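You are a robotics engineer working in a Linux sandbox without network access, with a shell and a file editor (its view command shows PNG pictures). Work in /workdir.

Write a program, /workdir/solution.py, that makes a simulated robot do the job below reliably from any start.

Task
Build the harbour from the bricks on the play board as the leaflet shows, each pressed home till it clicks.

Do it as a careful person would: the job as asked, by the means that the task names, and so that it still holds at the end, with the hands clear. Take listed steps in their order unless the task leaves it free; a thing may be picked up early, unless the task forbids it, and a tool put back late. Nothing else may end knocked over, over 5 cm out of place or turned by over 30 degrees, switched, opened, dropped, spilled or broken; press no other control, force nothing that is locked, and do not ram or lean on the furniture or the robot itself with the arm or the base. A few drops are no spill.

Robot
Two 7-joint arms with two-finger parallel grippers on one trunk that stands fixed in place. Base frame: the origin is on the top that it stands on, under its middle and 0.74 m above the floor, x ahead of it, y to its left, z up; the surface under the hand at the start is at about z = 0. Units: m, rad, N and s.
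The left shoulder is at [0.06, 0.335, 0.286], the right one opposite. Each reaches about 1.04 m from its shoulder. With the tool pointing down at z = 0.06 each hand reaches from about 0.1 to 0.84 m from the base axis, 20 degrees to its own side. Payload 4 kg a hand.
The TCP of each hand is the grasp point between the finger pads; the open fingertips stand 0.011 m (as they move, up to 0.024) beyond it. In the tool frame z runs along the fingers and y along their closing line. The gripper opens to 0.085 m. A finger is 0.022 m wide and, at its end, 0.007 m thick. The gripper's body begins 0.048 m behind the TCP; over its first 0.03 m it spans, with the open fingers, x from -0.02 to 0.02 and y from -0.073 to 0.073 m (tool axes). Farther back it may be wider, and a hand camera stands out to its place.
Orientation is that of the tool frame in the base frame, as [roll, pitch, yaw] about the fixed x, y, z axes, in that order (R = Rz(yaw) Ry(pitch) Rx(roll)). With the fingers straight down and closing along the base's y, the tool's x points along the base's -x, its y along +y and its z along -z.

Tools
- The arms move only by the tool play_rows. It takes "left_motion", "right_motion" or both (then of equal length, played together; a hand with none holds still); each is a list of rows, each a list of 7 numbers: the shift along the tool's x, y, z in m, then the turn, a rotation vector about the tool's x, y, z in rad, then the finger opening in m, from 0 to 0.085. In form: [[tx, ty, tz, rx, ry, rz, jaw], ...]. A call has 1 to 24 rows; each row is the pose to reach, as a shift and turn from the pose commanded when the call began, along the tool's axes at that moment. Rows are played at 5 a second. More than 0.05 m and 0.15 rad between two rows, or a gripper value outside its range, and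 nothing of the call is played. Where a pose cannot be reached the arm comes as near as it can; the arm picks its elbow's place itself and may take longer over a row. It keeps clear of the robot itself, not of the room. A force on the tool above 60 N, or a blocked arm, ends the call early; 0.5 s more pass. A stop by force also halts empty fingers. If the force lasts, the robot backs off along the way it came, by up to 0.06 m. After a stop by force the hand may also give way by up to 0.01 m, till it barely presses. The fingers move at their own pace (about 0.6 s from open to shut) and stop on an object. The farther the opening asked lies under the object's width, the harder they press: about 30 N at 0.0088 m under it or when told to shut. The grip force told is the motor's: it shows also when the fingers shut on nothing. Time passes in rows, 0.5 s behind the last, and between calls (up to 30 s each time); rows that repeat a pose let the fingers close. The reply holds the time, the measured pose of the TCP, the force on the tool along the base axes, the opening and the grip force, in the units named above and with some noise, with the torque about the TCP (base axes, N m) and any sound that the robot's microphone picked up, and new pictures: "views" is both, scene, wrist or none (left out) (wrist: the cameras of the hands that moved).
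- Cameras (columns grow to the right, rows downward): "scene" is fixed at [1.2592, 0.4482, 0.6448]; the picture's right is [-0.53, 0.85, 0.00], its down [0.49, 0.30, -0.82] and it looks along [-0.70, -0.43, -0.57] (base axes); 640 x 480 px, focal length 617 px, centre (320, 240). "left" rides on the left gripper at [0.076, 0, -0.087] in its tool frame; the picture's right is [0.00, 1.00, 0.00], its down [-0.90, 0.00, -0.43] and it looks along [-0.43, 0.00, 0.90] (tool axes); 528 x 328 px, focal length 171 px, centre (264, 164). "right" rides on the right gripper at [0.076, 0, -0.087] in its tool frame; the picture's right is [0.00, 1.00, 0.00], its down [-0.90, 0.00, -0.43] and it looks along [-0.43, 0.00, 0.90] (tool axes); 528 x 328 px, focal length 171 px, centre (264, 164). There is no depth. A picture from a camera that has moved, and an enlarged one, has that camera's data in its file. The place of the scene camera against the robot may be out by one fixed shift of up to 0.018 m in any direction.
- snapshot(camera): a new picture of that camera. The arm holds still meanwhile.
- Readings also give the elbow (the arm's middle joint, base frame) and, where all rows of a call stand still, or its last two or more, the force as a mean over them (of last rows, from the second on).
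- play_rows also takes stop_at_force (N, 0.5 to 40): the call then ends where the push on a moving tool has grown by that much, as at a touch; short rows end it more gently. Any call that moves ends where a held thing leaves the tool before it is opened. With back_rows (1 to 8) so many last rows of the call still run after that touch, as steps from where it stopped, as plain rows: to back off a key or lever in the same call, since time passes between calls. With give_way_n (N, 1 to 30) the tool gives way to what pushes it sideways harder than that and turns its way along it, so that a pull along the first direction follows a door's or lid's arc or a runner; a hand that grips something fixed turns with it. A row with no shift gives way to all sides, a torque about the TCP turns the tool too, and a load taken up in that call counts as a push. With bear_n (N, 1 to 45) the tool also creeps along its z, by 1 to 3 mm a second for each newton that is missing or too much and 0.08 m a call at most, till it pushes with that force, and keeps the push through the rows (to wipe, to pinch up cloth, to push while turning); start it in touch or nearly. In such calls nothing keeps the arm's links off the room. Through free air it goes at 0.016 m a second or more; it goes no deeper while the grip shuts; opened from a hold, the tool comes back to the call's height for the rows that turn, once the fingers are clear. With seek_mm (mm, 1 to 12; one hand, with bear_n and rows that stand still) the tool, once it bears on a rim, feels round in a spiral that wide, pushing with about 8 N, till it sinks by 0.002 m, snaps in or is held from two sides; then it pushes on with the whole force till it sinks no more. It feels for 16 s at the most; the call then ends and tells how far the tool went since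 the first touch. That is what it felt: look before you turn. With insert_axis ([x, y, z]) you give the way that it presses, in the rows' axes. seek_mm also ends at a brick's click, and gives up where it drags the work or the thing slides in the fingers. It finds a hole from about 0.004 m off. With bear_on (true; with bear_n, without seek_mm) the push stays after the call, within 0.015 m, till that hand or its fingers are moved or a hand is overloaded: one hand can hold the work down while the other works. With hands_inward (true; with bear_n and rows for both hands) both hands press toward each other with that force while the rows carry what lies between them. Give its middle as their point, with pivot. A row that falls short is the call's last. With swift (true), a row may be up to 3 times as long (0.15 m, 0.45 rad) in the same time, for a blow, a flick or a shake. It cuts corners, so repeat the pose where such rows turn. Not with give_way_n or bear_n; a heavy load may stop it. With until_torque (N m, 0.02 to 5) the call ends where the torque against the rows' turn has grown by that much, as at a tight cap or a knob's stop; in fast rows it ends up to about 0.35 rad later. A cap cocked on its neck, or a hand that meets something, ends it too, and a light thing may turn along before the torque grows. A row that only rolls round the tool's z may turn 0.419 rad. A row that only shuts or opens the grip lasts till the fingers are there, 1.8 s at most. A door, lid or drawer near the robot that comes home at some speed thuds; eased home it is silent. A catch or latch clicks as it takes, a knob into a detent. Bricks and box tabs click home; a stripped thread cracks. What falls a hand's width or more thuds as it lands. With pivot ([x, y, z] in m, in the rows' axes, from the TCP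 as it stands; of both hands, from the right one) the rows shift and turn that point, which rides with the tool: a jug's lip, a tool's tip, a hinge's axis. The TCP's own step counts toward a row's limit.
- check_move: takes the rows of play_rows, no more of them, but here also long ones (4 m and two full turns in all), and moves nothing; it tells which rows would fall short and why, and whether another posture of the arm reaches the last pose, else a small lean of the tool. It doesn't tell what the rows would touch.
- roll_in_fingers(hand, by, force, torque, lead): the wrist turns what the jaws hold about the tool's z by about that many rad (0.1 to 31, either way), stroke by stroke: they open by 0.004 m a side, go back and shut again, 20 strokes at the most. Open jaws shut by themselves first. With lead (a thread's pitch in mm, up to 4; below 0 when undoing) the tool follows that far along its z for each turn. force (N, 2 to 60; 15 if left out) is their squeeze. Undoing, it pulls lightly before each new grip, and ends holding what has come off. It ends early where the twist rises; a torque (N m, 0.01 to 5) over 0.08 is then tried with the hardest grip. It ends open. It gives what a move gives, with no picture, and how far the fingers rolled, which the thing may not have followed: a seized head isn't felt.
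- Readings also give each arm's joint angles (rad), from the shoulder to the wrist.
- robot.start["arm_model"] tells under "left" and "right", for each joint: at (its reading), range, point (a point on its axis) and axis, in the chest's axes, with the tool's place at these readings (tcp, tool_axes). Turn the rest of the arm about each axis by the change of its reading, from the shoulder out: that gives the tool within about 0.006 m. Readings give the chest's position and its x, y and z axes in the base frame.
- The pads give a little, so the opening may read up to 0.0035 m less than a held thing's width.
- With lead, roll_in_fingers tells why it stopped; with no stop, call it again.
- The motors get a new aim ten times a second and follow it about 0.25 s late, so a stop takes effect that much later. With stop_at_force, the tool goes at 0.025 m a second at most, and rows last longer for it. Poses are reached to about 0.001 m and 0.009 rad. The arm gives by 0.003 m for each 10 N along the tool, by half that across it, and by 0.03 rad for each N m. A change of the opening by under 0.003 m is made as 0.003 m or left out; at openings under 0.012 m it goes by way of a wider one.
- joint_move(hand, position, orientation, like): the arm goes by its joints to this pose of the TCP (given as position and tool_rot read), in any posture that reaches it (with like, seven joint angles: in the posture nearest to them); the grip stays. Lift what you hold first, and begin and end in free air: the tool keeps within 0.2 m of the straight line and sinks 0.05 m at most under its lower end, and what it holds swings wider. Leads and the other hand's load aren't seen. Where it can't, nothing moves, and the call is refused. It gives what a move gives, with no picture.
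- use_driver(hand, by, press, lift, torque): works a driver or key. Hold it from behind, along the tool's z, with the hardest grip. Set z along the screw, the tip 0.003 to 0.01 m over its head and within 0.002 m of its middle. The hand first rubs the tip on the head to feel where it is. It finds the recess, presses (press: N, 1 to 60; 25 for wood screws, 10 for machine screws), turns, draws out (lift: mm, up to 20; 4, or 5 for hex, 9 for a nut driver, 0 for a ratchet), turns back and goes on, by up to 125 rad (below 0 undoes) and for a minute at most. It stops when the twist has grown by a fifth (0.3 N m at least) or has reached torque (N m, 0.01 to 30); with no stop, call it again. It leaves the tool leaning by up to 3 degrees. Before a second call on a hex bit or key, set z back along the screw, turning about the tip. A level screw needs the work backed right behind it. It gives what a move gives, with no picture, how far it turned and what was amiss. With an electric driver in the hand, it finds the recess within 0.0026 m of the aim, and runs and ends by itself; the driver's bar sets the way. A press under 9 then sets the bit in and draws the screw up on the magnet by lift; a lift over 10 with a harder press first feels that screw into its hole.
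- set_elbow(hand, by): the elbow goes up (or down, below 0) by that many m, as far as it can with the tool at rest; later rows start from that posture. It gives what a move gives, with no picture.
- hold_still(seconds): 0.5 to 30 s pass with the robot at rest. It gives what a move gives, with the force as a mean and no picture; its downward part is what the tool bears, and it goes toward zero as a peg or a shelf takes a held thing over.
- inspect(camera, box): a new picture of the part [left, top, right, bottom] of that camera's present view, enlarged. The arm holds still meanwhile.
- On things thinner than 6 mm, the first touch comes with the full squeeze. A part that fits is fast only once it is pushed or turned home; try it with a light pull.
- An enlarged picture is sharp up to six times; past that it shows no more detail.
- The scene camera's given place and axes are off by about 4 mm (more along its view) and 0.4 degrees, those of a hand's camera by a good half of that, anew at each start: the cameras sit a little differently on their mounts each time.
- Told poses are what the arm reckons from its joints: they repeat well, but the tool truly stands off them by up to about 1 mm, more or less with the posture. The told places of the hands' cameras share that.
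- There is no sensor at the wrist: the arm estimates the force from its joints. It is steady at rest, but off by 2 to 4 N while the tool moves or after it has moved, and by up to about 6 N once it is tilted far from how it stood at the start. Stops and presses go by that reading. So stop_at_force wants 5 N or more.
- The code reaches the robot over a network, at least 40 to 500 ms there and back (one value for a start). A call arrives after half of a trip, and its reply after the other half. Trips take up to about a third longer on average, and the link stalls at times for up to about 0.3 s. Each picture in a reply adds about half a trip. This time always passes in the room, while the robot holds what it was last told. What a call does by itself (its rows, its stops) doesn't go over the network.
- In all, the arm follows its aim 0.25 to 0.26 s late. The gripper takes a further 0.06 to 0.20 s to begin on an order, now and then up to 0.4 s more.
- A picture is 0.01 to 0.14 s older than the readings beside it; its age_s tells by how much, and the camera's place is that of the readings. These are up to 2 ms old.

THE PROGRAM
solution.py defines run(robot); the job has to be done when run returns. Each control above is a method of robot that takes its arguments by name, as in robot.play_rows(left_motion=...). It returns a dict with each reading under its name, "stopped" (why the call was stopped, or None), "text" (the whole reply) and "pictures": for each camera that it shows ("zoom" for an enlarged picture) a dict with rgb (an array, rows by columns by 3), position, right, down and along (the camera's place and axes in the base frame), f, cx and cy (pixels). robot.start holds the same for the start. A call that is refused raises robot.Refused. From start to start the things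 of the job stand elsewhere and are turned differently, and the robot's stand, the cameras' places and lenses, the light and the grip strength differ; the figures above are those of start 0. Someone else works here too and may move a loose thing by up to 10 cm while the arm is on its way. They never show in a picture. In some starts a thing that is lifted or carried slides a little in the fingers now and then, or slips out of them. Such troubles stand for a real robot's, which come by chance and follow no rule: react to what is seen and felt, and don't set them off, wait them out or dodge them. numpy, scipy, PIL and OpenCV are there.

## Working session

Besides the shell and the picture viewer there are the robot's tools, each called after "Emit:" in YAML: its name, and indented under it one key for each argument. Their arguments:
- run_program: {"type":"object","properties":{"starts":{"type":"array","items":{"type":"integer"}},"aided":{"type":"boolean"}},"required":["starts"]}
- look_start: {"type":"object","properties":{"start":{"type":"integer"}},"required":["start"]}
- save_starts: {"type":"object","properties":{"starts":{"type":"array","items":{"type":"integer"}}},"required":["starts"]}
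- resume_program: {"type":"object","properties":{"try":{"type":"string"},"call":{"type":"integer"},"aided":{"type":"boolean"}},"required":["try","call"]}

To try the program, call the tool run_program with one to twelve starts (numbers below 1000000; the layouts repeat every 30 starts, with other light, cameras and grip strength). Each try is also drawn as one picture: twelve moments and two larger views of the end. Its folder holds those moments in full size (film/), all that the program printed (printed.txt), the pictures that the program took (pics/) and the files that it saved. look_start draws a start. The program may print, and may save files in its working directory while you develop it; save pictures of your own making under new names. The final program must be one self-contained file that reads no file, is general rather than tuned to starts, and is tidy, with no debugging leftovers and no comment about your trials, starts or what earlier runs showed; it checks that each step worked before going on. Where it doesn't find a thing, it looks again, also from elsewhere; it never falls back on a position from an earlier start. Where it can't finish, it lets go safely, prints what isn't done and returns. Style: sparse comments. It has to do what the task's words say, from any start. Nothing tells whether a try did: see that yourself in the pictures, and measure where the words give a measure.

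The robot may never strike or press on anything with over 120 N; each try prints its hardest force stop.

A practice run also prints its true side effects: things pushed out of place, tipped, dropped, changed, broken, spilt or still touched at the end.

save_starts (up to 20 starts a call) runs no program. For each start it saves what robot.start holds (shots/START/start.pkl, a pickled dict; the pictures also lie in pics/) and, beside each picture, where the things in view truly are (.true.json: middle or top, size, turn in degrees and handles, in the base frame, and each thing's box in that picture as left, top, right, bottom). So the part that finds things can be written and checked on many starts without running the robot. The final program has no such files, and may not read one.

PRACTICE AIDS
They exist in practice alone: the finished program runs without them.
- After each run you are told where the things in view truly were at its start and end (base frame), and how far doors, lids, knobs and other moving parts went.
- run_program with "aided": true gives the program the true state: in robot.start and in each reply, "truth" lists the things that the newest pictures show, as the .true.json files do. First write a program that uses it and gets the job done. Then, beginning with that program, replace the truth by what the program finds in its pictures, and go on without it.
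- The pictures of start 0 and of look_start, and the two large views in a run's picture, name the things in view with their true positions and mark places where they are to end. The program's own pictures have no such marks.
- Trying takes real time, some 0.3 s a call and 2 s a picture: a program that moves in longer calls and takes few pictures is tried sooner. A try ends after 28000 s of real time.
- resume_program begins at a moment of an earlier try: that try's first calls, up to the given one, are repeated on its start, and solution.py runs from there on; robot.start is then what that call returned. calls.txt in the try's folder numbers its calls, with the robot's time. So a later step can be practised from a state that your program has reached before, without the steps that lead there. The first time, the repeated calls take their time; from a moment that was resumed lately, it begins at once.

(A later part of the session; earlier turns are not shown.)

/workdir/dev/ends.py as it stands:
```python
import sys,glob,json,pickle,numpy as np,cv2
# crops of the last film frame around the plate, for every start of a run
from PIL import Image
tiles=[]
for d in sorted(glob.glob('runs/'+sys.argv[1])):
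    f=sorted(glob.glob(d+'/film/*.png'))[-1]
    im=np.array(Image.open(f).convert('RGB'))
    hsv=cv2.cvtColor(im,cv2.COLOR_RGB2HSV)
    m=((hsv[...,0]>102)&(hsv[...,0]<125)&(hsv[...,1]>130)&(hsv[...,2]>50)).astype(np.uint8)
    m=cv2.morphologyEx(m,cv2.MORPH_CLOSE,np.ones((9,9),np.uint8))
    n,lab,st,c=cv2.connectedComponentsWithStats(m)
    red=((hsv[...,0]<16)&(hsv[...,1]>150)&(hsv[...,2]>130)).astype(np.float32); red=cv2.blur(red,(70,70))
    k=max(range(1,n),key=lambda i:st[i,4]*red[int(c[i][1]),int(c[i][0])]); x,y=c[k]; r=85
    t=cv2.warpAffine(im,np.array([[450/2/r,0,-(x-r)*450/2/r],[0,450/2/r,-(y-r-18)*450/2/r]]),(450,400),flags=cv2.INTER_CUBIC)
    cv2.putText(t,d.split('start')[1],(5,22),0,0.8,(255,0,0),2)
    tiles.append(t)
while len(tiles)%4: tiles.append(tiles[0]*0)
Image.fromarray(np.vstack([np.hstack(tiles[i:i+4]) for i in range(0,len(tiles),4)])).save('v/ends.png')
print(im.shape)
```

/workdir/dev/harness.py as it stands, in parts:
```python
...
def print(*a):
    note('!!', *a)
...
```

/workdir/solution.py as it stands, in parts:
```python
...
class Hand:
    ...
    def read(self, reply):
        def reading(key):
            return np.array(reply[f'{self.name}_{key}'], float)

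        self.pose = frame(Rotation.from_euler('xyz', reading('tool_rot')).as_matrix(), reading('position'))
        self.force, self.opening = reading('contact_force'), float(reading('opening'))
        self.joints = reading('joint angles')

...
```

```bash
cd /workdir && sed -n 2000,2335p solution.py
```

```text
        fit = fit_held(view, grasp.brick.shape, hand.pose, grasp.hold, hand.fingers(), near)
        if fit.support < 0.45:
            self.set_down()
            raise Mishap(f'the {grasp.brick} is not seen in the fingers')
        grasp.hold = inverse(fit.pose) @ hand.pose

    def let_go(self, extra):
        hand = self.held.hand
        hand.set_jaw(min(hand.opening + extra, WIDE_OPEN))
        self.held = None

    def set_down(self, seat=None, keep_off=()):
        """Puts the held brick on a free part of the board."""
        grasp = self.held
        hand, brick = grasp.hand, grasp.brick
        for _ in range(3):
            rest = plan_rest(grasp, seat, self.spaces(), self.board, keep_off)
            if rest is None:
                raise Mishap(f'there is no room to put the {brick} down')
            T, brick.pose = rest
            self.travel(hand, hand.within_reach(shifted(T, 0.05 * Z)))
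            view = self.look(hand, brick.centre, 0.07)
            self.study(view)
            if self.spaces()[hand].gaps(hand_body(grasp.width, grasp.load), T)[0][0] > 3 * MM:
                break
        if hand.glide(shifted(T, 8 * MM * Z), 0.01):
            hand.glide(shifted(T, -0.5 * MM * Z), 2 * MM, stop_at_force=6)
        if apart(hand.pose, T) > 12 * MM:
            hand.shunned.append(T)
            raise Mishap(f'the {brick} was not put down')
        self.let_go(10 * MM)
        self.loose.append(brick)
        hand.glide(hand.within_reach(backed(hand.pose, 0.045)), 0.012)

    def clear_away(self, brick, keep_off):
        grasp = plan_grasp(brick, None, self.spaces([brick])) if brick in self.loose else None
        if grasp and self.take(grasp):
            self.set_down(None, keep_off)
        return grasp is not None

    def sight_seat(self, seat):
        """Measures the held brick and the harbour in one picture; gives the tool's pose with the brick home."""
        point = apply(self.plate, seat.centre)
        view = self.look(self.held.hand, point + 12 * MM * Z, 0.055)
        self.check_hold(view)
        return self.tool_at(seat) if self.track_plate(self.held.hand, view, point) else None

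    def tool_at(self, seat):
        grasp = self.held
        ways = [self.plate @ seat.pose @ frame(turn(quarters * np.pi / 2 * Z)) @ grasp.hold
                for quarters in range(0, 4, SHAPES[seat.shape][3])]
        return min(ways, key=lambda T: np.linalg.norm(rotvec(inverse(T) @ grasp.hand.pose)))

    def aside(self, seat):
        """A small shift away from the neighbours in the same course."""
        course = [other for other in self.built if abs(other.pose[2, 3] - seat.pose[2, 3]) < MM]
        beside = [unit((seat.centre - other.centre) * X) for other in course
                  if other.body.distance(seat.body.corners).min() < 2 * MM]
        return self.plate[:3, :3] @ sum(beside, np.zeros(3)) * 2.5 * MM

    def place(self, seat):
        """One try to bring the held brick onto its seat; False if this hold does not allow that."""
        grasp = self.held
        hand = grasp.hand
        T = seating(hand, seat.moved(self.plate), grasp.hold, grasp.width, self.spaces()[hand])[1]
        if T is None or self.in_the_way(seat):
            return False
        self.travel(hand, shifted(T, HOVER * Z))
        goal = self.sight_seat(seat) if self.plate_in_place(hand) else None
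        if goal is not None and apart(goal, T) < 8 * MM:
            self.insert(seat, goal)
        return True

    def insert(self, seat, goal):
        hand = self.held.hand
        above, low = (shifted(goal, self.aside(seat) + height * Z) for height in (HOVER - 6 * MM, 9 * MM))
        arrived = hand.play(line(hand.pose, above, 0.004) + line(above, low, 0.004) + [low], stop_at_force=9)
        for attempt, nudge in enumerate(((0, 0), (0, 0), (-0.9, 0), (0.9, 0), (0, 0.7), (0, -0.7)) * arrived):
            goal = self.sight_seat(seat)
            if goal is None or apart(goal, hand.pose) > 14 * MM:
                break
            goal, height = shifted(goal, goal[:3, :2] @ nudge * MM), self.held.hold[2, 3]
            if hand.press(goal, 38, attempt % 3 == 2) or self.started(seat, goal):
                self.let_go(7 * MM)
                hand.glide(hand.within_reach(shifted(hand.pose, 0.048 * Z)), 0.012)
                self.finish(hand, seat)
                return
            if height - self.held.hold[2, 3] > 3 * MM:
                self.regrip(height - self.held.hold[2, 3])
            hand.glide(shifted(goal, 9 * MM * Z), 3 * MM)
        self.back_out(seat)
        raise Mishap(f'the {seat} does not go onto its seat')

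    def regrip(self, slid):
        """Moves the pads back up a brick that they have slid down, lest they clamp the one beneath it."""
        hand = self.held.hand
        hand.set_jaw(hand.opening + 7 * MM)
        hand.glide(shifted(hand.pose, slid * Z), 4 * MM)
        hand.set_jaw(0.0)
        self.held.hold = shifted(self.held.hold, slid * Z)

    def back_out(self, seat):
        """Lifts the held brick off the harbour, but leaves it there if the plate comes along."""
        hand, plate = self.held.hand, self.plate
        low, point = hand.pose, apply(plate, seat.centre)

        def plate_at_rest():
            self.plate = plate
            seen = self.plate_in_place(hand) and self.track_plate(hand, self.look(hand, point, 0.06), point)
            return seen and tilt(self.plate) < 2 * DEG

        hand.glide(shifted(low, 0.025 * Z), 5 * MM)
        if not plate_at_rest():
            hand.glide(low, 5 * MM, stop_at_force=9)
            if plate_at_rest():
                self.let_go(7 * MM)
                self.lost, self.last_seen = True, low[:3, 3]
        self.plate_known = False

    def started(self, seat, goal):
        """Whether the held brick, though it has not clicked, sits on its studs and only needs a harder push."""
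        hand = self.held.hand
        goal = self.sight_seat(seat) if (hand.pose - goal)[2, 3] < 4.3 * MM else None
        if goal is None:
            return False
        off = (hand.pose - goal)[:3, 3]
        return off[2] < 2.5 * MM or off[2] < 4 * MM and np.linalg.norm(off[:2]) < 0.9 * MM

    def finish(self, hand, seat):
        """Makes sure that a brick which was let go is on its seat and home."""
        self.last_seen = apply(self.plate, seat.centre)
        for tamped in range(4):
            proud = self.standing_proud(hand, seat)
            if proud is None:
                hand = self.overlook(self.last_seen, seat.centre[2] + 0.16)
                proud = self.standing_proud(hand, seat)
            if proud is None:
                break
            if proud < 2.2 * MM and self.link.snapped > len(self.built) or proud < 1.2 * MM and tamped > 1:
                self.built.append(seat)
                return
            hand = self.tamp(seat)
        self.plate_known, self.lost = False, True
        raise Mishap(f'the {seat} is not home on its seat')

    def make_fast(self):
        """After a brick was heard to pop loose, presses on the top of each stack until it clicks again."""
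        for seat in self.built[::-1]:
            studs = apply(seat.pose, seat.model.studs + 2 * MM * Z)
            covered = any(other.body.distance(studs).min() < 0 for other in self.built)
            if self.link.snapped < len(self.built) and not covered:
                self.last_seen = apply(self.plate, seat.centre)
                hand = self.tamp(seat)
                if self.link.snapped < len(self.built) and self.standing_proud(hand, seat) is None:
                    if not self.plate_known:
                        return
                    self.built.remove(seat)
                    self.plate_known, self.lost = False, True
                    break
        self.link.snapped = len(self.built)

    def standing_proud(self, hand, seat):
        """How far a brick stands above its seat, or None if it is not there."""
        point = apply(self.plate, seat.centre)
        view = self.look(hand, point, 0.06)
        crop = view.crop(point, seat.model.radius + 12 * MM, 0.3 * MM)
        view.hide([seat.moved(self.plate).hull], 3 * MM / view.pixel_size(point))
        if not self.track_plate(hand, view, point):
            return None
        brick = seat.moved(self.plate)
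        prior = spread([0.5 * MM, 0.5 * MM, 3 * MM], [0.03, 0.03, 0.01], brick.pose)
        blockers = self.blockers(brick)
        fit = max((refine([crop], brick.model, shifted(brick.pose, lift * Z), prior, (4, 3, 2, 2, 1.5, 1.5), blockers)
                   for lift in (0, 3 * MM)), key=lambda f: f.support)
        off = apply(inverse(brick.pose) @ fit.pose, brick.model.centre) - brick.model.centre
        right = colour_of(crop, seat.shape, fit.pose, blockers)[0] == seat.colour
        return off[2] if right and fit.support > 0.4 and np.linalg.norm(off[:2]) < 2 * MM else None

    def tamp(self, seat):
        """Presses on a brick's studs with the shut fingertips; gives the hand that did it."""
        brick, opening, spaces = seat.moved(self.plate), 9 * MM, self.spaces()
        top = apply(brick.pose, brick.model.studs.mean(0) + (STUD_HEIGHT + fingertip(opening)) * Z)
        ways = [(hand, frame(pointing_down(heading(brick.pose) + k * np.pi / 2), top))
                for hand in self.hands for k in ((0, 2) if seat.shape == 'slope' else range(4))]
        costs = [hand.strain(T) + spaces[hand].crowding(hand_body(opening), shifted(T, 8 * MM * Z))
                 + abs(hand.spin_to(T)) / 3 + 5 * np.linalg.norm((hand.pose - T)[:3, 3]) for hand, T in ways]
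        if min(costs) == np.inf:
            raise Mishap(f'the {seat} is out of reach')
        hand, T = ways[np.argmin(costs)]
        self.bring(hand, hand.within_reach(shifted(T, 0.036 * Z)), opening)
        if not hand.glide(shifted(T, 8 * MM * Z), 4 * MM, stop_at_force=9):
            T = shifted(hand.pose, -4 * MM * Z)
        hand.press(T, 52, True)
        hand.glide(shifted(hand.pose, 0.02 * Z), 0.01)
        hand.jaw = 0.045
        hand.glide(hand.within_reach(shifted(hand.pose, 0.02 * Z)), 0.01)
        return hand

    def in_the_way(self, seat):
        """The loose bricks that lie on the plate or where the fingers have to go at this seat."""
        brick, base = seat.moved(self.plate), self.base()[0]
        room = Solid(apply(brick.pose, box((-0.016, 0.016), (-0.038, 0.038), (0, 0.1))))
        return [b for b in self.loose if room.distance(b.hull.corners).min() < 0
                or base.distance(b.centre * (1, 1, 0) + 12 * MM * Z) < 0]

    def perched(self, seat):
        """A loose brick that lies right on its seat and has not been tried there, or None."""
        target = seat.moved(self.plate)
        for brick in self.candidates(seat):
            off = brick.centre - target.centre
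            skew = wrap(4 / SHAPES[seat.shape][3] * (heading(brick.pose) - heading(target.pose)))
            if (np.linalg.norm(off * (1, 1, 0.5)) < 5 * MM and max(tilt(brick.pose), abs(skew)) < 10 * DEG
                    and not self.tries_at(brick)):
                return brick
        return None

    def best_grasp(self, bricks, target):
        best, limit = None, np.inf
        for brick in sorted(bricks, key=lambda b: -b.support):
            doubt = 40 * max(0, 0.62 - brick.support)
            grasp = plan_grasp(brick, target, self.spaces([brick]), limit - doubt)
            if grasp:
                best, limit = grasp, grasp.cost + doubt
        return best

    def make_room(self, brick, target, limit):
        """Moves a neighbour that hinders a grasp cheaper than the limit; False if there is none to move."""
        grasp = plan_grasp(brick, target, self.spaces(self.loose), limit)
        if grasp is None:
            return False
        body, fixtures = hand_body(grasp.opening), self.fixtures(grasp.hand)
        return any(self.clear_away(other, [brick.hull]) for other in list(self.loose) if other is not brick
                   and Space(self.board, [other.hull], fixtures).gaps(body, grasp.tool)[0][0] < 4 * MM)

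    def fetch(self, seat):
        """Takes up a brick for the seat, or first moves one that is in the way."""
        target, blocking = seat.moved(self.plate), self.in_the_way(seat)
        bricks = [brick for brick in blocking if brick in self.candidates(seat)] or self.candidates(seat)
        if any(self.clear_away(brick, [target.hull]) for brick in blocking if brick not in bricks):
            return
        grasp = self.best_grasp(bricks, target)
        brick, cost = (grasp.brick, grasp.cost) if grasp else (max(bricks, key=lambda b: b.support), np.inf)
        if cost > 1.5 * STAGING and self.make_room(brick, target, cost - 1.3 * STAGING):
            return
        if grasp is None:
            self.loose.remove(brick)
            self.letdowns.append(brick.centre)
            self.last_seen = brick.centre
            raise Mishap(f'the {brick} cannot be gripped')
        self.take(grasp)

    def supply(self, seat):
        """Goes for the next brick, wherever it is."""
        if self.lost or not self.candidates(seat):
            self.search(seat)
        elif brick := self.perched(seat):
            self.loose.remove(brick)
            self.letdowns.append(brick.centre)
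            self.finish(self.overlook(brick.centre, brick.centre[2] + 0.16), seat)
        else:
            self.fetch(seat)

    def advance(self):
        """Does the next thing that the job needs."""
        if not self.surveyed:
            self.survey()
        elif not self.plate_known:
            self.review_plate()
        elif self.held:
            seat = self.to_do()[0]
            if self.held.brick.kind != seat.kind:
                self.set_down()
            elif not self.place(seat):
                self.set_down(seat.moved(self.plate))
        elif self.link.snapped < len(self.built):
            self.make_fast()
        elif self.site is None or apart(self.plate, self.site) > 0.015:
            self.prepare_plate()
        else:
            self.supply(self.to_do()[0])

    def recover(self):
        """Lifts the hands, and notes a brick that has been lost."""
        if self.held:
            hand = self.held.hand
            hand.set_jaw(0.0)
            if not self.held.secure:
                self.lost, self.last_seen = True, hand.pose[:3, 3]
                self.plate_known &= np.linalg.norm((self.last_seen - self.plate[:3, 3])[:2]) > 0.2
                self.let_go(0.045 if hand.opening < 0.01 else 12 * MM)
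        for hand in self.hands:
            if hand.pose[2, 3] < 0.2:
                hand.glide(hand.within_reach(shifted(hand.pose, 0.05 * Z)), 0.012)
            if abs(hand.joints[2]) > 1.4 and not self.held:
                hand.unwind()

    def build(self):
        for hand in self.hands:
            if not hand.calibrate():
                hand.glide(shifted(hand.pose, 0.04 * Z))
                hand.calibrate()
        tries = most = 0
        while self.to_do() or self.link.snapped < len(self.built):
            tries += 1
            if tries > 45:
                raise Impasse('too many tries have failed')
            try:
                self.advance()
            except (Mishap, cv2.error, np.linalg.LinAlgError) as mishap:
                print(f'{mishap}; trying again')
                self.recover()
            if len(self.built) > most:
                tries, most, self.letdowns, self.afield = 0, len(self.built), [], 0.0
                self.link.snapped = min(self.link.snapped, most)
                for hand in self.hands:
                    hand.shunned.clear()

    def withdraw(self):
        """Puts down what is held and takes the hands clear."""
        if self.held:
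            with suppress(Mishap):
                self.set_down()
        for hand in self.hands if self.board else ():
            with suppress(Mishap):
                self.travel(hand, hand.rest, WIDE_OPEN)


def run(robot):
    builder = Builder(robot)
    try:
        builder.build()
    except (Impasse, Mishap) as trouble:
        print(f'Stopped: {trouble}.')
    builder.withdraw()
    missing = ', '.join(map(str, builder.to_do()))
    print(f'Not set: {missing}.' if missing else 'The harbour is built.')
```

```bash
cd /workdir && cp solution.py dev/final_027.py && python3 -c "import ast;ast.parse(open('solution.py').read());import solution;print('ok')" && rm -rf __pycache__; ls; ls shots | wc -l
```

```text
ok
dev
pics
runs
shots
solution.py
src
start0
v
30
```

Emit:
run_program:
  starts: [136,137,138,139,140,141,142,143,144,145,146,147]

```text
start 136: the program ran to its end; ended at 1034 s after 573 calls; force stops 0; side effects: none; picture: runs/027_start136/film.png
truly, at the start (base frame, m): blue base plate middle [0.453, 0.305, 0.014], turned 56.0 degrees; grey two-by-four brick middle [0.208, 0.495, 0.021], turned -138.0 degrees; grey two-by-four brick middle [0.576, 0.121, 0.021], turned 134.0 degrees; grey two-by-four brick middle [0.112, 0.584, 0.021], turned -116.0 degrees; red two-by-four brick middle [0.235, 0.66, 0.021], turned -153.0 degrees; yellow two-by-four brick middle [0.461, 0.103, 0.021], turned 46.0 degrees; white round brick middle [0.135, 0.506, 0.021], turned 51.0 degrees; red two-by-four brick middle [0.569, -0.025, 0.021], turned 170.0 degrees; red round brick middle [0.68, 0.255, 0.021], turned 34.0 degrees; green two-by-two sloped brick middle [0.619, 0.279, 0.021], turned 117.0 degrees; green two-by-two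 sloped brick middle [0.619, 0.057, 0.021], turned 55.0 degrees; black two-by-two sloped brick middle [0.542, 0.214, 0.021], turned 145.0 degrees; black two-by-two sloped brick middle [0.298, 0.508, 0.021], turned -140.0 degrees; white round brick middle [0.614, 0.151, 0.021], turned 58.0 degrees; yellow two-by-two brick middle [0.181, 0.42, 0.021], turned 78.0 degrees; red two-by-two building plate middle [0.658, 0.189, 0.014], turned 130.0 degrees
truly, at the end (base frame, m): blue base plate middle [0.444, 0.308, 0.014], turned 56.0 degrees; grey two-by-four brick middle [0.484, 0.281, 0.027], turned -124.0 degrees; grey two-by-four brick middle [0.52, 0.334, 0.027], turned 56.0 degrees; grey two-by-four brick middle [0.448, 0.228, 0.027], turned -124.0 degrees; red two-by-four brick middle [0.52, 0.334, 0.066], turned -124.0 degrees; yellow two-by-four brick middle [0.484, 0.281, 0.046], turned 56.0 degrees; white round brick middle [0.439, 0.215, 0.085], turned -34.0 degrees; red two-by-four brick middle [0.52, 0.334, 0.046], turned -124.0 degrees; red round brick middle [0.439, 0.215, 0.066], turned 56.0 degrees; green two-by-two sloped brick middle [0.475, 0.268, 0.066], turned -124.0 degrees; green two-by-two sloped brick middle [0.493, 0.294, 0.066], turned 56.0 degrees; black two-by-two sloped brick middle [0.511, 0.321, 0.085], turned -124.0 degrees; black two-by-two sloped brick middle [0.529, 0.347, 0.085], turned 56.0 degrees; white round brick middle [0.439, 0.215, 0.046], turned 56.0 degrees; yellow two-by-two brick middle [0.439, 0.215, 0.104], turned 146.0 degrees; red two-by-two building plate middle [0.439, 0.215, 0.117], turned 146.0 degrees
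The harbour is built.

start 137: the program ran to its end; ended at 709 s after 533 calls; force stops 0; side effects: none; picture: runs/027_start137/film.png
truly, at the start (base frame, m): blue base plate middle [0.643, 0.003, 0.014], turned 130.0 degrees; grey two-by-four brick middle [0.609, 0.307, 0.021], turned -91.0 degrees; grey two-by-four brick middle [0.636, -0.16, 0.021], turned -148.0 degrees; grey two-by-four brick middle [0.71, 0.337, 0.021], turned -32.0 degrees; red two-by-four brick middle [0.493, 0.341, 0.021], turned -133.0 degrees; yellow two-by-four brick middle [0.482, -0.219, 0.021], turned -149.0 degrees; white round brick middle [0.593, 0.181, 0.021], turned 72.0 degrees; red two-by-four brick middle [0.463, -0.35, 0.021], turned -165.0 degrees; red round brick middle [0.613, -0.309, 0.021], turned -93.0 degrees; green two-by-two sloped brick middle [0.543, -0.285, 0.021], turned -15.0 degrees; green two-by-two sloped brick middle [0.673, -0.344, 0.021], turned 26.0 degrees; black two-by-two sloped brick middle [0.682, -0.255, 0.021], turned 91.0 degrees; black two-by-two sloped brick middle [0.661, 0.417, 0.012], turned 149.0 degrees; white round brick middle [0.628, -0.226, 0.021], turned -12.0 degrees; yellow two-by-two brick middle [0.58, 0.379, 0.021], turned -2.0 degrees; red two-by-two building plate middle [0.725, -0.206, 0.013], turned 71.0 degrees
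truly, at the end (base frame, m): blue base plate middle [0.603, 0.014, 0.014], turned 129.0 degrees; grey two-by-four brick middle [0.525, 0.033, 0.027], turned 129.0 degrees; grey two-by-four brick middle [0.565, -0.016, 0.027], turned 129.0 degrees; grey two-by-four brick middle [0.606, -0.066, 0.027], turned -51.0 degrees; red two-by-four brick middle [0.606, -0.066, 0.046], turned 129.0 degrees; yellow two-by-four brick middle [0.565, -0.016, 0.046], turned 129.0 degrees; white round brick middle [0.515, 0.046, 0.046], turned 39.0 degrees; red two-by-four brick middle [0.606, -0.066, 0.066], turned 129.0 degrees; red round brick middle [0.516, 0.046, 0.066], turned -51.0 degrees; green two-by-two sloped brick middle [0.576, -0.029, 0.066], turned -51.0 degrees; green two-by-two sloped brick middle [0.555, -0.004, 0.066], turned 129.0 degrees; black two-by-two sloped brick middle [0.616, -0.079, 0.085], turned -51.0 degrees; black two-by-two sloped brick middle [0.596, -0.054, 0.085], turned 129.0 degrees; white round brick middle [0.516, 0.046, 0.085], turned 39.0 degrees; yellow two-by-two brick middle [0.516, 0.046, 0.104], turned 39.0 degrees; red two-by-two building plate middle [0.516, 0.046, 0.117], turned 129.0 degrees
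the grey 2x4 was not lifted; trying again
The harbour is built.

start 138: the program ran to its end; ended at 761 s after 552 calls; force stops 0; side effects: none; picture: runs/027_start138/film.png
truly, at the start (base frame, m): blue base plate middle [0.605, -0.102, 0.014], turned 176.0 degrees; grey two-by-four brick middle [0.576, 0.254, 0.021], turned 24.0 degrees; grey two-by-four brick middle [0.536, -0.357, 0.021], turned 94.0 degrees; grey two-by-four brick middle [0.518, 0.35, 0.018], turned -104.0 degrees; red two-by-four brick middle [0.468, 0.261, 0.021], turned 122.0 degrees; yellow two-by-four brick middle [0.461, -0.232, 0.021], turned -76.0 degrees; white round brick middle [0.619, 0.102, 0.021], turned 76.0 degrees; red two-by-four brick middle [0.484, -0.382, 0.021], turned 92.0 degrees; red round brick middle [0.717, -0.302, 0.021], turned -67.0 degrees; green two-by-two sloped brick middle [0.606, -0.262, 0.021], turned 81.0 degrees; green two-by-two sloped brick middle [0.536, -0.449, 0.017], turned 85.0 degrees; black two-by-two sloped brick middle [0.542, -0.27, 0.021], turned -48.0 degrees; black two-by-two sloped brick middle [0.473, 0.189, 0.021], turned -166.0 degrees; white round brick middle [0.693, -0.217, 0.021], turned 6.0 degrees; yellow two-by-two brick middle [0.591, 0.187, 0.021], turned -146.0 degrees; red two-by-two building plate middle [0.612, -0.333, 0.014], turned 94.0 degrees
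truly, at the end (base frame, m): blue base plate middle [0.597, -0.097, 0.014], turned 176.0 degrees; grey two-by-four brick middle [0.536, -0.044, 0.027], turned -4.0 degrees; grey two-by-four brick middle [0.6, -0.049, 0.027], turned 176.0 degrees; grey two-by-four brick middle [0.664, -0.053, 0.027], turned -4.0 degrees; red two-by-four brick middle [0.536, -0.044, 0.046], turned 176.0 degrees; yellow two-by-four brick middle [0.6, -0.049, 0.046], turned -4.0 degrees; white round brick middle [0.68, -0.055, 0.085], turned 86.0 degrees; red two-by-four brick middle [0.536, -0.044, 0.066], turned 176.0 degrees; red round brick middle [0.68, -0.055, 0.066], turned -4.0 degrees; green two-by-two sloped brick middle [0.584, -0.048, 0.066], turned 176.0 degrees; green two-by-two sloped brick middle [0.616, -0.05, 0.066], turned -4.0 degrees; black two-by-two sloped brick middle [0.552, -0.045, 0.085], turned -4.0 degrees; black two-by-two sloped brick middle [0.52, -0.043, 0.085], turned 176.0 degrees; white round brick middle [0.68, -0.055, 0.046], turned -4.0 degrees; yellow two-by-two brick middle [0.68, -0.055, 0.104], turned 176.0 degrees; red two-by-two building plate middle [0.68, -0.055, 0.117], turned 86.0 degrees
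the orange 2x6 was not lifted; trying again
The harbour is built.

start 139: the program ran to its end; ended at 846 s after 506 calls; force stops 0; side effects: none; picture: runs/027_start139/film.png
truly, at the start (base frame, m): blue base plate middle [0.54, -0.032, 0.014], turned 104.0 degrees; grey two-by-four brick middle [0.554, 0.126, 0.021], turned 69.0 degrees; grey two-by-four brick middle [0.577, -0.352, 0.021], turned -17.0 degrees; grey two-by-four brick middle [0.508, 0.311, 0.021], turned -89.0 degrees; red two-by-four brick middle [0.569, 0.249, 0.021], turned -54.0 degrees; yellow two-by-four brick middle [0.437, -0.297, 0.021], turned 122.0 degrees; white round brick middle [0.706, 0.184, 0.021], turned 166.0 degrees; red two-by-four brick middle [0.487, -0.419, 0.021], turned 171.0 degrees; red round brick middle [0.541, -0.286, 0.021], turned 170.0 degrees; green two-by-two sloped brick middle [0.691, -0.26, 0.021], turned 132.0 degrees; green two-by-two sloped brick middle [0.638, -0.198, 0.021], turned -85.0 degrees; black two-by-two sloped brick middle [0.535, -0.212, 0.021], turned -101.0 degrees; black two-by-two sloped brick middle [0.495, 0.158, 0.021], turned 70.0 degrees; white round brick middle [0.612, -0.273, 0.021], turned 92.0 degrees; yellow two-by-two brick middle [0.612, 0.347, 0.018], turned 24.0 degrees; red two-by-two building plate middle [0.412, -0.43, 0.014], turned -38.0 degrees
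truly, at the end (base frame, m): blue base plate middle [0.535, -0.029, 0.014], turned 103.0 degrees; grey two-by-four brick middle [0.489, -0.04, 0.027], turned 103.0 degrees; grey two-by-four brick middle [0.503, -0.102, 0.027], turned 103.0 degrees; grey two-by-four brick middle [0.474, 0.022, 0.027], turned -77.0 degrees; red two-by-four brick middle [0.503, -0.102, 0.046], turned -77.0 degrees; yellow two-by-four brick middle [0.489, -0.04, 0.046], turned -77.0 degrees; white round brick middle [0.471, 0.038, 0.085], turned 103.0 degrees; red two-by-four brick middle [0.503, -0.102, 0.066], turned -77.0 degrees; red round brick middle [0.471, 0.038, 0.066], turned -167.0 degrees; green two-by-two sloped brick middle [0.492, -0.056, 0.066], turned -77.0 degrees; green two-by-two sloped brick middle [0.485, -0.024, 0.066], turned 103.0 degrees; black two-by-two sloped brick middle [0.506, -0.118, 0.085], turned -77.0 degrees; black two-by-two sloped brick middle [0.499, -0.087, 0.085], turned 103.0 degrees; white round brick middle [0.471, 0.038, 0.046], turned 103.0 degrees; yellow two-by-two brick middle [0.471, 0.038, 0.104], turned 13.0 degrees; red two-by-two building plate middle [0.471, 0.038, 0.117], turned -77.0 degrees
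The harbour is built.

start 140: the program ran to its end; ended at 780 s after 530 calls; force stops 0; side effects: none; picture: runs/027_start140/film.png
truly, at the start (base frame, m): blue base plate middle [0.396, 0.383, 0.014], turned -164.0 degrees; grey two-by-four brick middle [0.167, 0.622, 0.021], turned 53.0 degrees; grey two-by-four brick middle [0.672, 0.344, 0.021], turned 36.0 degrees; grey two-by-four brick middle [0.148, 0.701, 0.019], turned 21.0 degrees; red two-by-four brick middle [0.104, 0.595, 0.021], turned 130.0 degrees; yellow two-by-four brick middle [0.455, 0.17, 0.021], turned 12.0 degrees; white round brick middle [0.31, 0.528, 0.021], turned -157.0 degrees; red two-by-four brick middle [0.536, 0.132, 0.021], turned -26.0 degrees; red round brick middle [0.633, 0.097, 0.021], turned 16.0 degrees; green two-by-two sloped brick middle [0.744, 0.181, 0.017], turned 43.0 degrees; green two-by-two sloped brick middle [0.55, 0.31, 0.021], turned 148.0 degrees; black two-by-two sloped brick middle [0.605, 0.386, 0.021], turned -45.0 degrees; black two-by-two sloped brick middle [0.163, 0.518, 0.021], turned 102.0 degrees; white round brick middle [0.585, 0.017, 0.012], turned 135.0 degrees; yellow two-by-two brick middle [0.221, 0.482, 0.021], turned 143.0 degrees; red two-by-two building plate middle [0.693, 0.28, 0.014], turned -169.0 degrees
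truly, at the end (base frame, m): blue base plate middle [0.392, 0.382, 0.014], turned -163.0 degrees; grey two-by-four brick middle [0.316, 0.409, 0.027], turned 17.0 degrees; grey two-by-four brick middle [0.377, 0.428, 0.027], turned 17.0 degrees; grey two-by-four brick middle [0.439, 0.447, 0.027], turned 17.0 degrees; red two-by-four brick middle [0.316, 0.409, 0.066], turned -163.0 degrees; yellow two-by-four brick middle [0.378, 0.428, 0.046], turned 17.0 degrees; white round brick middle [0.454, 0.451, 0.085], turned -163.0 degrees; red two-by-four brick middle [0.316, 0.409, 0.046], turned 17.0 degrees; red round brick middle [0.454, 0.451, 0.066], turned 17.0 degrees; green two-by-two sloped brick middle [0.393, 0.432, 0.066], turned 17.0 degrees; green two-by-two sloped brick middle [0.362, 0.423, 0.066], turned -163.0 degrees; black two-by-two sloped brick middle [0.301, 0.404, 0.085], turned -163.0 degrees; black two-by-two sloped brick middle [0.332, 0.414, 0.085], turned 17.0 degrees; white round brick middle [0.454, 0.451, 0.046], turned -163.0 degrees; yellow two-by-two brick middle [0.454, 0.451, 0.104], turned 107.0 degrees; red two-by-two building plate middle [0.454, 0.451, 0.117], turned -163.0 degrees
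The harbour is built.

start 141: the program ran to its end; ended at 881 s after 518 calls; force stops 0; side effects: none; picture: runs/027_start141/film.png
truly, at the start (base frame, m): blue base plate middle [0.597, -0.029, 0.014], turned -142.0 degrees; grey two-by-four brick middle [0.706, 0.388, 0.02], turned 152.0 degrees; grey two-by-four brick middle [0.544, -0.255, 0.021], turned -177.0 degrees; grey two-by-four brick middle [0.572, 0.381, 0.021], turned -155.0 degrees; red two-by-four brick middle [0.646, 0.295, 0.021], turned 22.0 degrees; yellow two-by-four brick middle [0.504, -0.18, 0.021], turned -29.0 degrees; white round brick middle [0.609, 0.224, 0.021], turned 88.0 degrees; red two-by-four brick middle [0.434, -0.342, 0.021], turned 103.0 degrees; red round brick middle [0.7, -0.224, 0.021], turned 139.0 degrees; green two-by-two sloped brick middle [0.599, -0.402, 0.012], turned 93.0 degrees; green two-by-two sloped brick middle [0.663, -0.395, 0.017], turned 0.0 degrees; black two-by-two sloped brick middle [0.547, -0.367, 0.021], turned -138.0 degrees; black two-by-two sloped brick middle [0.548, 0.271, 0.021], turned 164.0 degrees; white round brick middle [0.596, -0.174, 0.021], turned 167.0 degrees; yellow two-by-two brick middle [0.527, 0.212, 0.021], turned -66.0 degrees; red two-by-two building plate middle [0.522, -0.311, 0.014], turned -24.0 degrees
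truly, at the end (base frame, m): blue base plate middle [0.589, -0.028, 0.014], turned -142.0 degrees; grey two-by-four brick middle [0.56, 0.01, 0.027], turned -142.0 degrees; grey two-by-four brick middle [0.509, -0.029, 0.027], turned -142.0 degrees; grey two-by-four brick middle [0.611, 0.049, 0.027], turned -142.0 degrees; red two-by-four brick middle [0.509, -0.029, 0.046], turned 38.0 degrees; yellow two-by-four brick middle [0.56, 0.01, 0.046], turned 38.0 degrees; white round brick middle [0.623, 0.059, 0.046], turned 128.0 degrees; red two-by-four brick middle [0.509, -0.029, 0.066], turned -142.0 degrees; red round brick middle [0.623, 0.059, 0.066], turned 127.0 degrees; green two-by-two sloped brick middle [0.548, 0.0, 0.066], turned -142.0 degrees; green two-by-two sloped brick middle [0.573, 0.02, 0.066], turned 38.0 degrees; black two-by-two sloped brick middle [0.497, -0.039, 0.085], turned -142.0 degrees; black two-by-two sloped brick middle [0.522, -0.019, 0.085], turned 38.0 degrees; white round brick middle [0.623, 0.059, 0.085], turned -142.0 degrees; yellow two-by-two brick middle [0.623, 0.059, 0.104], turned -142.0 degrees; red two-by-two building plate middle [0.623, 0.059, 0.117], turned 38.0 degrees
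the right hand was stopped on its way; trying again
The harbour is built.

start 142: the program ran to its end; ended at 690 s after 521 calls; force stops 0; side effects: none; picture: runs/027_start142/film.png
truly, at the start (base frame, m): blue base plate middle [0.63, -0.012, 0.014], turned -4.0 degrees; grey two-by-four brick middle [0.609, 0.307, 0.021], turned -91.0 degrees; grey two-by-four brick middle [0.552, -0.282, 0.021], turned -165.0 degrees; grey two-by-four brick middle [0.482, 0.228, 0.021], turned 22.0 degrees; red two-by-four brick middle [0.497, 0.4, 0.017], turned 175.0 degrees; yellow two-by-four brick middle [0.462, -0.212, 0.021], turned 32.0 degrees; white round brick middle [0.687, 0.399, 0.016], turned -72.0 degrees; red two-by-four brick middle [0.444, -0.369, 0.021], turned -57.0 degrees; red round brick middle [0.604, -0.166, 0.021], turned 15.0 degrees; green two-by-two sloped brick middle [0.646, -0.261, 0.021], turned 109.0 degrees; green two-by-two sloped brick middle [0.715, -0.167, 0.021], turned 47.0 degrees; black two-by-two sloped brick middle [0.657, -0.152, 0.021], turned 176.0 degrees; black two-by-two sloped brick middle [0.55, 0.19, 0.021], turned 156.0 degrees; white round brick middle [0.559, -0.379, 0.021], turned 126.0 degrees; yellow two-by-two brick middle [0.581, 0.398, 0.017], turned -175.0 degrees; red two-by-two building plate middle [0.547, -0.154, 0.014], turned 107.0 degrees
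truly, at the end (base frame, m): blue base plate middle [0.625, -0.009, 0.014], turned -6.0 degrees; grey two-by-four brick middle [0.556, -0.05, 0.027], turned -6.0 degrees; grey two-by-four brick middle [0.683, -0.063, 0.027], turned 174.0 degrees; grey two-by-four brick middle [0.62, -0.057, 0.027], turned -6.0 degrees; red two-by-four brick middle [0.683, -0.063, 0.066], turned 174.0 degrees; yellow two-by-four brick middle [0.62, -0.057, 0.046], turned -6.0 degrees; white round brick middle [0.54, -0.048, 0.085], turned 174.0 degrees; red two-by-four brick middle [0.683, -0.063, 0.046], turned 174.0 degrees; red round brick middle [0.54, -0.048, 0.066], turned -6.0 degrees; green two-by-two sloped brick middle [0.604, -0.055, 0.066], turned 174.0 degrees; green two-by-two sloped brick middle [0.636, -0.058, 0.066], turned -6.0 degrees; black two-by-two sloped brick middle [0.668, -0.061, 0.085], turned 174.0 degrees; black two-by-two sloped brick middle [0.699, -0.065, 0.085], turned -6.0 degrees; white round brick middle [0.54, -0.048, 0.046], turned 174.0 degrees; yellow two-by-two brick middle [0.54, -0.048, 0.104], turned -96.0 degrees; red two-by-two building plate middle [0.54, -0.048, 0.117], turned 84.0 degrees
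The harbour is built.

start 143: the program ran to its end; ended at 1041 s after 536 calls; force stops 0; side effects: none; picture: runs/027_start143/film.png
truly, at the start (base frame, m): blue base plate middle [0.639, 0.0, 0.014], turned -158.0 degrees; grey two-by-four brick middle [0.478, 0.251, 0.021], turned 151.0 degrees; grey two-by-four brick middle [0.629, -0.37, 0.021], turned -148.0 degrees; grey two-by-four brick middle [0.705, 0.399, 0.018], turned 43.0 degrees; red two-by-four brick middle [0.549, 0.308, 0.021], turned 91.0 degrees; yellow two-by-four brick middle [0.503, -0.291, 0.021], turned 12.0 degrees; white round brick middle [0.688, 0.178, 0.021], turned -115.0 degrees; red two-by-four brick middle [0.48, -0.356, 0.021], turned -17.0 degrees; red round brick middle [0.694, -0.276, 0.021], turned 164.0 degrees; green two-by-two sloped brick middle [0.703, -0.225, 0.021], turned -167.0 degrees; green two-by-two sloped brick middle [0.652, -0.161, 0.021], turned -37.0 degrees; black two-by-two sloped brick middle [0.577, -0.166, 0.021], turned -159.0 degrees; black two-by-two sloped brick middle [0.615, 0.338, 0.021], turned 119.0 degrees; white round brick middle [0.626, -0.229, 0.021], turned 176.0 degrees; yellow two-by-two brick middle [0.545, 0.228, 0.021], turned -86.0 degrees; red two-by-two building plate middle [0.612, -0.283, 0.014], turned 94.0 degrees
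truly, at the end (base frame, m): blue base plate middle [0.581, 0.006, 0.014], turned -157.0 degrees; grey two-by-four brick middle [0.599, -0.038, 0.027], turned -157.0 degrees; grey two-by-four brick middle [0.658, -0.013, 0.027], turned -157.0 degrees; grey two-by-four brick middle [0.54, -0.062, 0.027], turned 23.0 degrees; red two-by-four brick middle [0.658, -0.013, 0.046], turned 23.0 degrees; yellow two-by-four brick middle [0.599, -0.038, 0.046], turned 23.0 degrees; white round brick middle [0.525, -0.069, 0.046], turned -157.0 degrees; red two-by-four brick middle [0.658, -0.013, 0.066], turned 23.0 degrees; red round brick middle [0.525, -0.069, 0.066], turned 113.0 degrees; green two-by-two sloped brick middle [0.584, -0.044, 0.066], turned -157.0 degrees; green two-by-two sloped brick middle [0.614, -0.032, 0.066], turned 23.0 degrees; black two-by-two sloped brick middle [0.643, -0.019, 0.085], turned -157.0 degrees; black two-by-two sloped brick middle [0.673, -0.007, 0.085], turned 23.0 degrees; white round brick middle [0.525, -0.069, 0.085], turned -157.0 degrees; yellow two-by-two brick middle [0.525, -0.069, 0.104], turned -157.0 degrees; red two-by-two building plate middle [0.525, -0.069, 0.117], turned 113.0 degrees
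The harbour is built.

start 144: the program ran to its end; ended at 860 s after 582 calls; force stops 0; side effects: none; picture: runs/027_start144/film.png
truly, at the start (base frame, m): blue base plate middle [0.631, 0.015, 0.014], turned -112.0 degrees; grey two-by-four brick middle [0.549, 0.396, 0.019], turned 44.0 degrees; grey two-by-four brick middle [0.543, -0.272, 0.021], turned 89.0 degrees; grey two-by-four brick middle [0.673, 0.309, 0.021], turned 90.0 degrees; red two-by-four brick middle [0.708, 0.403, 0.018], turned -49.0 degrees; yellow two-by-four brick middle [0.449, -0.204, 0.021], turned 16.0 degrees; white round brick middle [0.58, 0.221, 0.021], turned 145.0 degrees; red two-by-four brick middle [0.483, -0.364, 0.021], turned 172.0 degrees; red round brick middle [0.397, -0.373, 0.021], turned 111.0 degrees; green two-by-two sloped brick middle [0.607, -0.193, 0.021], turned 85.0 degrees; green two-by-two sloped brick middle [0.547, -0.347, 0.021], turned 90.0 degrees; black two-by-two sloped brick middle [0.716, -0.295, 0.021], turned -13.0 degrees; black two-by-two sloped brick middle [0.606, 0.316, 0.021], turned -154.0 degrees; white round brick middle [0.728, -0.216, 0.017], turned -162.0 degrees; yellow two-by-two brick middle [0.478, 0.157, 0.021], turned -173.0 degrees; red two-by-two building plate middle [0.599, -0.275, 0.014], turned -132.0 degrees
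truly, at the end (base frame, m): blue base plate middle [0.623, 0.017, 0.014], turned -112.0 degrees; grey two-by-four brick middle [0.602, 0.094, 0.027], turned 68.0 degrees; grey two-by-four brick middle [0.578, 0.035, 0.027], turned 68.0 degrees; grey two-by-four brick middle [0.554, -0.024, 0.027], turned 68.0 degrees; red two-by-four brick middle [0.554, -0.025, 0.066], turned -112.0 degrees; yellow two-by-four brick middle [0.578, 0.035, 0.046], turned 68.0 degrees; white round brick middle [0.608, 0.109, 0.046], turned 158.0 degrees; red two-by-four brick middle [0.554, -0.024, 0.046], turned -112.0 degrees; red round brick middle [0.608, 0.109, 0.066], turned -112.0 degrees; green two-by-two sloped brick middle [0.584, 0.05, 0.066], turned 68.0 degrees; green two-by-two sloped brick middle [0.572, 0.02, 0.066], turned -112.0 degrees; black two-by-two sloped brick middle [0.56, -0.01, 0.085], turned 68.0 degrees; black two-by-two sloped brick middle [0.548, -0.039, 0.085], turned -112.0 degrees; white round brick middle [0.608, 0.109, 0.085], turned -22.0 degrees; yellow two-by-two brick middle [0.608, 0.109, 0.104], turned 158.0 degrees; red two-by-two building plate middle [0.608, 0.109, 0.117], turned -22.0 degrees
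the right hand was stopped on its way; trying again
the white 2x2 was not put down; trying again
The harbour is built.

start 145: the program ran to its end; ended at 861 s after 577 calls; force stops 0; side effects: none; picture: runs/027_start145/film.png
truly, at the start (base frame, m): blue base plate middle [0.622, 0.003, 0.014], turned -113.0 degrees; grey two-by-four brick middle [0.706, 0.403, 0.012], turned 174.0 degrees; grey two-by-four brick middle [0.543, -0.272, 0.021], turned 89.0 degrees; grey two-by-four brick middle [0.592, 0.305, 0.021], turned -147.0 degrees; red two-by-four brick middle [0.497, 0.398, 0.017], turned 9.0 degrees; yellow two-by-four brick middle [0.442, -0.151, 0.021], turned -64.0 degrees; white round brick middle [0.589, 0.209, 0.021], turned 103.0 degrees; red two-by-four brick middle [0.484, -0.332, 0.021], turned 92.0 degrees; red round brick middle [0.6, -0.371, 0.021], turned -37.0 degrees; green two-by-two sloped brick middle [0.422, -0.387, 0.021], turned -73.0 degrees; green two-by-two sloped brick middle [0.611, -0.301, 0.021], turned 24.0 degrees; black two-by-two sloped brick middle [0.707, -0.169, 0.021], turned 178.0 degrees; black two-by-two sloped brick middle [0.609, 0.395, 0.018], turned -28.0 degrees; white round brick middle [0.66, -0.235, 0.021], turned -107.0 degrees; yellow two-by-two brick middle [0.484, 0.218, 0.021], turned -155.0 degrees; red two-by-two building plate middle [0.511, -0.172, 0.014], turned -46.0 degrees
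truly, at the end (base frame, m): blue base plate middle [0.615, 0.001, 0.014], turned -112.0 degrees; grey two-by-four brick middle [0.594, 0.078, 0.027], turned 68.0 degrees; grey two-by-four brick middle [0.57, 0.019, 0.027], turned -112.0 degrees; grey two-by-four brick middle [0.547, -0.041, 0.027], turned 68.0 degrees; red two-by-four brick middle [0.547, -0.041, 0.066], turned -112.0 degrees; yellow two-by-four brick middle [0.571, 0.019, 0.046], turned 68.0 degrees; white round brick middle [0.6, 0.093, 0.046], turned 68.0 degrees; red two-by-four brick middle [0.547, -0.041, 0.046], turned 68.0 degrees; red round brick middle [0.6, 0.093, 0.066], turned -22.0 degrees; green two-by-two sloped brick middle [0.577, 0.033, 0.066], turned 68.0 degrees; green two-by-two sloped brick middle [0.565, 0.004, 0.066], turned -112.0 degrees; black two-by-two sloped brick middle [0.541, -0.056, 0.085], turned -112.0 degrees; black two-by-two sloped brick middle [0.553, -0.026, 0.085], turned 68.0 degrees; white round brick middle [0.6, 0.093, 0.085], turned -112.0 degrees; yellow two-by-two brick middle [0.6, 0.093, 0.104], turned 158.0 degrees; red two-by-two building plate middle [0.6, 0.093, 0.117], turned -22.0 degrees
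The harbour is built.

start 146: the program ran to its end; ended at 862 s after 505 calls; force stops 0; side effects: none; picture: runs/027_start146/film.png
truly, at the start (base frame, m): blue base plate middle [0.607, 0.002, 0.014], turned -34.0 degrees; grey two-by-four brick middle [0.609, 0.307, 0.021], turned -91.0 degrees; grey two-by-four brick middle [0.717, -0.185, 0.021], turned 83.0 degrees; grey two-by-four brick middle [0.675, 0.344, 0.021], turned -119.0 degrees; red two-by-four brick middle [0.507, 0.359, 0.021], turned 119.0 degrees; yellow two-by-four brick middle [0.449, -0.229, 0.021], turned -155.0 degrees; white round brick middle [0.53, 0.28, 0.021], turned -156.0 degrees; red two-by-four brick middle [0.436, -0.363, 0.021], turned 29.0 degrees; red round brick middle [0.667, -0.226, 0.021], turned 175.0 degrees; green two-by-two sloped brick middle [0.659, -0.16, 0.021], turned 40.0 degrees; green two-by-two sloped brick middle [0.517, -0.398, 0.018], turned 112.0 degrees; black two-by-two sloped brick middle [0.54, -0.264, 0.021], turned 47.0 degrees; black two-by-two sloped brick middle [0.587, 0.171, 0.021], turned 129.0 degrees; white round brick middle [0.601, -0.27, 0.021], turned 150.0 degrees; yellow two-by-two brick middle [0.601, 0.393, 0.019], turned 26.0 degrees; red two-by-two building plate middle [0.725, -0.328, 0.013], turned -63.0 degrees
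truly, at the end (base frame, m): blue base plate middle [0.602, 0.005, 0.014], turned -34.0 degrees; grey two-by-four brick middle [0.523, 0.001, 0.027], turned -34.0 degrees; grey two-by-four brick middle [0.629, -0.071, 0.027], turned -34.0 degrees; grey two-by-four brick middle [0.576, -0.035, 0.027], turned 146.0 degrees; red two-by-four brick middle [0.629, -0.071, 0.066], turned 146.0 degrees; yellow two-by-four brick middle [0.576, -0.035, 0.046], turned 146.0 degrees; white round brick middle [0.509, 0.01, 0.046], turned 146.0 degrees; red two-by-four brick middle [0.629, -0.071, 0.046], turned -34.0 degrees; red round brick middle [0.509, 0.01, 0.066], turned -124.0 degrees; green two-by-two sloped brick middle [0.589, -0.044, 0.066], turned -34.0 degrees; green two-by-two sloped brick middle [0.562, -0.026, 0.066], turned 146.0 degrees; black two-by-two sloped brick middle [0.642, -0.08, 0.085], turned -34.0 degrees; black two-by-two sloped brick middle [0.615, -0.062, 0.085], turned 146.0 degrees; white round brick middle [0.509, 0.01, 0.085], turned 146.0 degrees; yellow two-by-two brick middle [0.509, 0.01, 0.104], turned 56.0 degrees; red two-by-two building plate middle [0.509, 0.01, 0.117], turned -34.0 degrees
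The harbour is built.

start 147: the program ran to its end; ended at 893 s after 547 calls; force stops 0; side effects: none; picture: runs/027_start147/film.png
truly, at the start (base frame, m): blue base plate middle [0.638, 0.001, 0.014], turned -15.0 degrees; grey two-by-four brick middle [0.609, 0.307, 0.021], turned -91.0 degrees; grey two-by-four brick middle [0.543, -0.272, 0.021], turned 89.0 degrees; grey two-by-four brick middle [0.674, 0.348, 0.021], turned -161.0 degrees; red two-by-four brick middle [0.52, 0.372, 0.021], turned 139.0 degrees; yellow two-by-four brick middle [0.431, -0.155, 0.021], turned -166.0 degrees; white round brick middle [0.592, 0.23, 0.021], turned -1.0 degrees; red two-by-four brick middle [0.452, -0.362, 0.021], turned -115.0 degrees; red round brick middle [0.62, -0.184, 0.021], turned -159.0 degrees; green two-by-two sloped brick middle [0.73, -0.291, 0.018], turned -102.0 degrees; green two-by-two sloped brick middle [0.747, -0.239, 0.016], turned 1.0 degrees; black two-by-two sloped brick middle [0.554, -0.149, 0.021], turned 105.0 degrees; black two-by-two sloped brick middle [0.61, 0.161, 0.021], turned 89.0 degrees; white round brick middle [0.557, -0.394, 0.016], turned 90.0 degrees; yellow two-by-two brick middle [0.53, 0.305, 0.021], turned -154.0 degrees; red two-by-two building plate middle [0.612, -0.283, 0.014], turned 94.0 degrees
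truly, at the end (base frame, m): blue base plate middle [0.609, 0.01, 0.014], turned -19.0 degrees; grey two-by-four brick middle [0.533, -0.014, 0.027], turned -19.0 degrees; grey two-by-four brick middle [0.654, -0.057, 0.027], turned -19.0 degrees; grey two-by-four brick middle [0.594, -0.036, 0.027], turned 161.0 degrees; red two-by-four brick middle [0.654, -0.057, 0.066], turned 161.0 degrees; yellow two-by-four brick middle [0.594, -0.036, 0.046], turned 161.0 degrees; white round brick middle [0.518, -0.009, 0.085], turned -19.0 degrees; red two-by-four brick middle [0.654, -0.057, 0.046], turned 161.0 degrees; red round brick middle [0.518, -0.009, 0.066], turned -109.0 degrees; green two-by-two sloped brick middle [0.609, -0.041, 0.066], turned -19.0 degrees; green two-by-two sloped brick middle [0.578, -0.03, 0.066], turned 161.0 degrees; black two-by-two sloped brick middle [0.669, -0.062, 0.085], turned -19.0 degrees; black two-by-two sloped brick middle [0.639, -0.051, 0.085], turned 161.0 degrees; white round brick middle [0.518, -0.009, 0.046], turned 161.0 degrees; yellow two-by-two brick middle [0.518, -0.009, 0.104], turned 161.0 degrees; red two-by-two building plate middle [0.518, -0.009, 0.117], turned 161.0 degrees
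The harbour is built.
```

```bash
cd /workdir && export OMP_NUM_THREADS=1 && python3 dev/ends.py '027_*'; ls runs/027_start144; head -5 runs/027_start144/calls.txt | cut -c1-400; for s in $(seq 136 147); do echo == $s; grep -ciE 'click' runs/027_start$s/calls.txt; grep -iE 'stopp|left the tool|thud|pop|blocked' runs/027_start$s/calls.txt | cut -c1-220; done
```

```text
(400, 640, 3)
calls.txt
film
film.png
pics
printed.txt
solution.py
1 0.1 s inspect
2 0.5 s inspect
3 1.0 s snapshot
4 4.4 s play_rows
5 7.7 s play_rows
== 136
0
== 137
0
== 138
0
== 139
0
== 140
0
== 141
0
== 142
0
== 143
0
== 144
0
== 145
0
== 146
0
== 147
0
```

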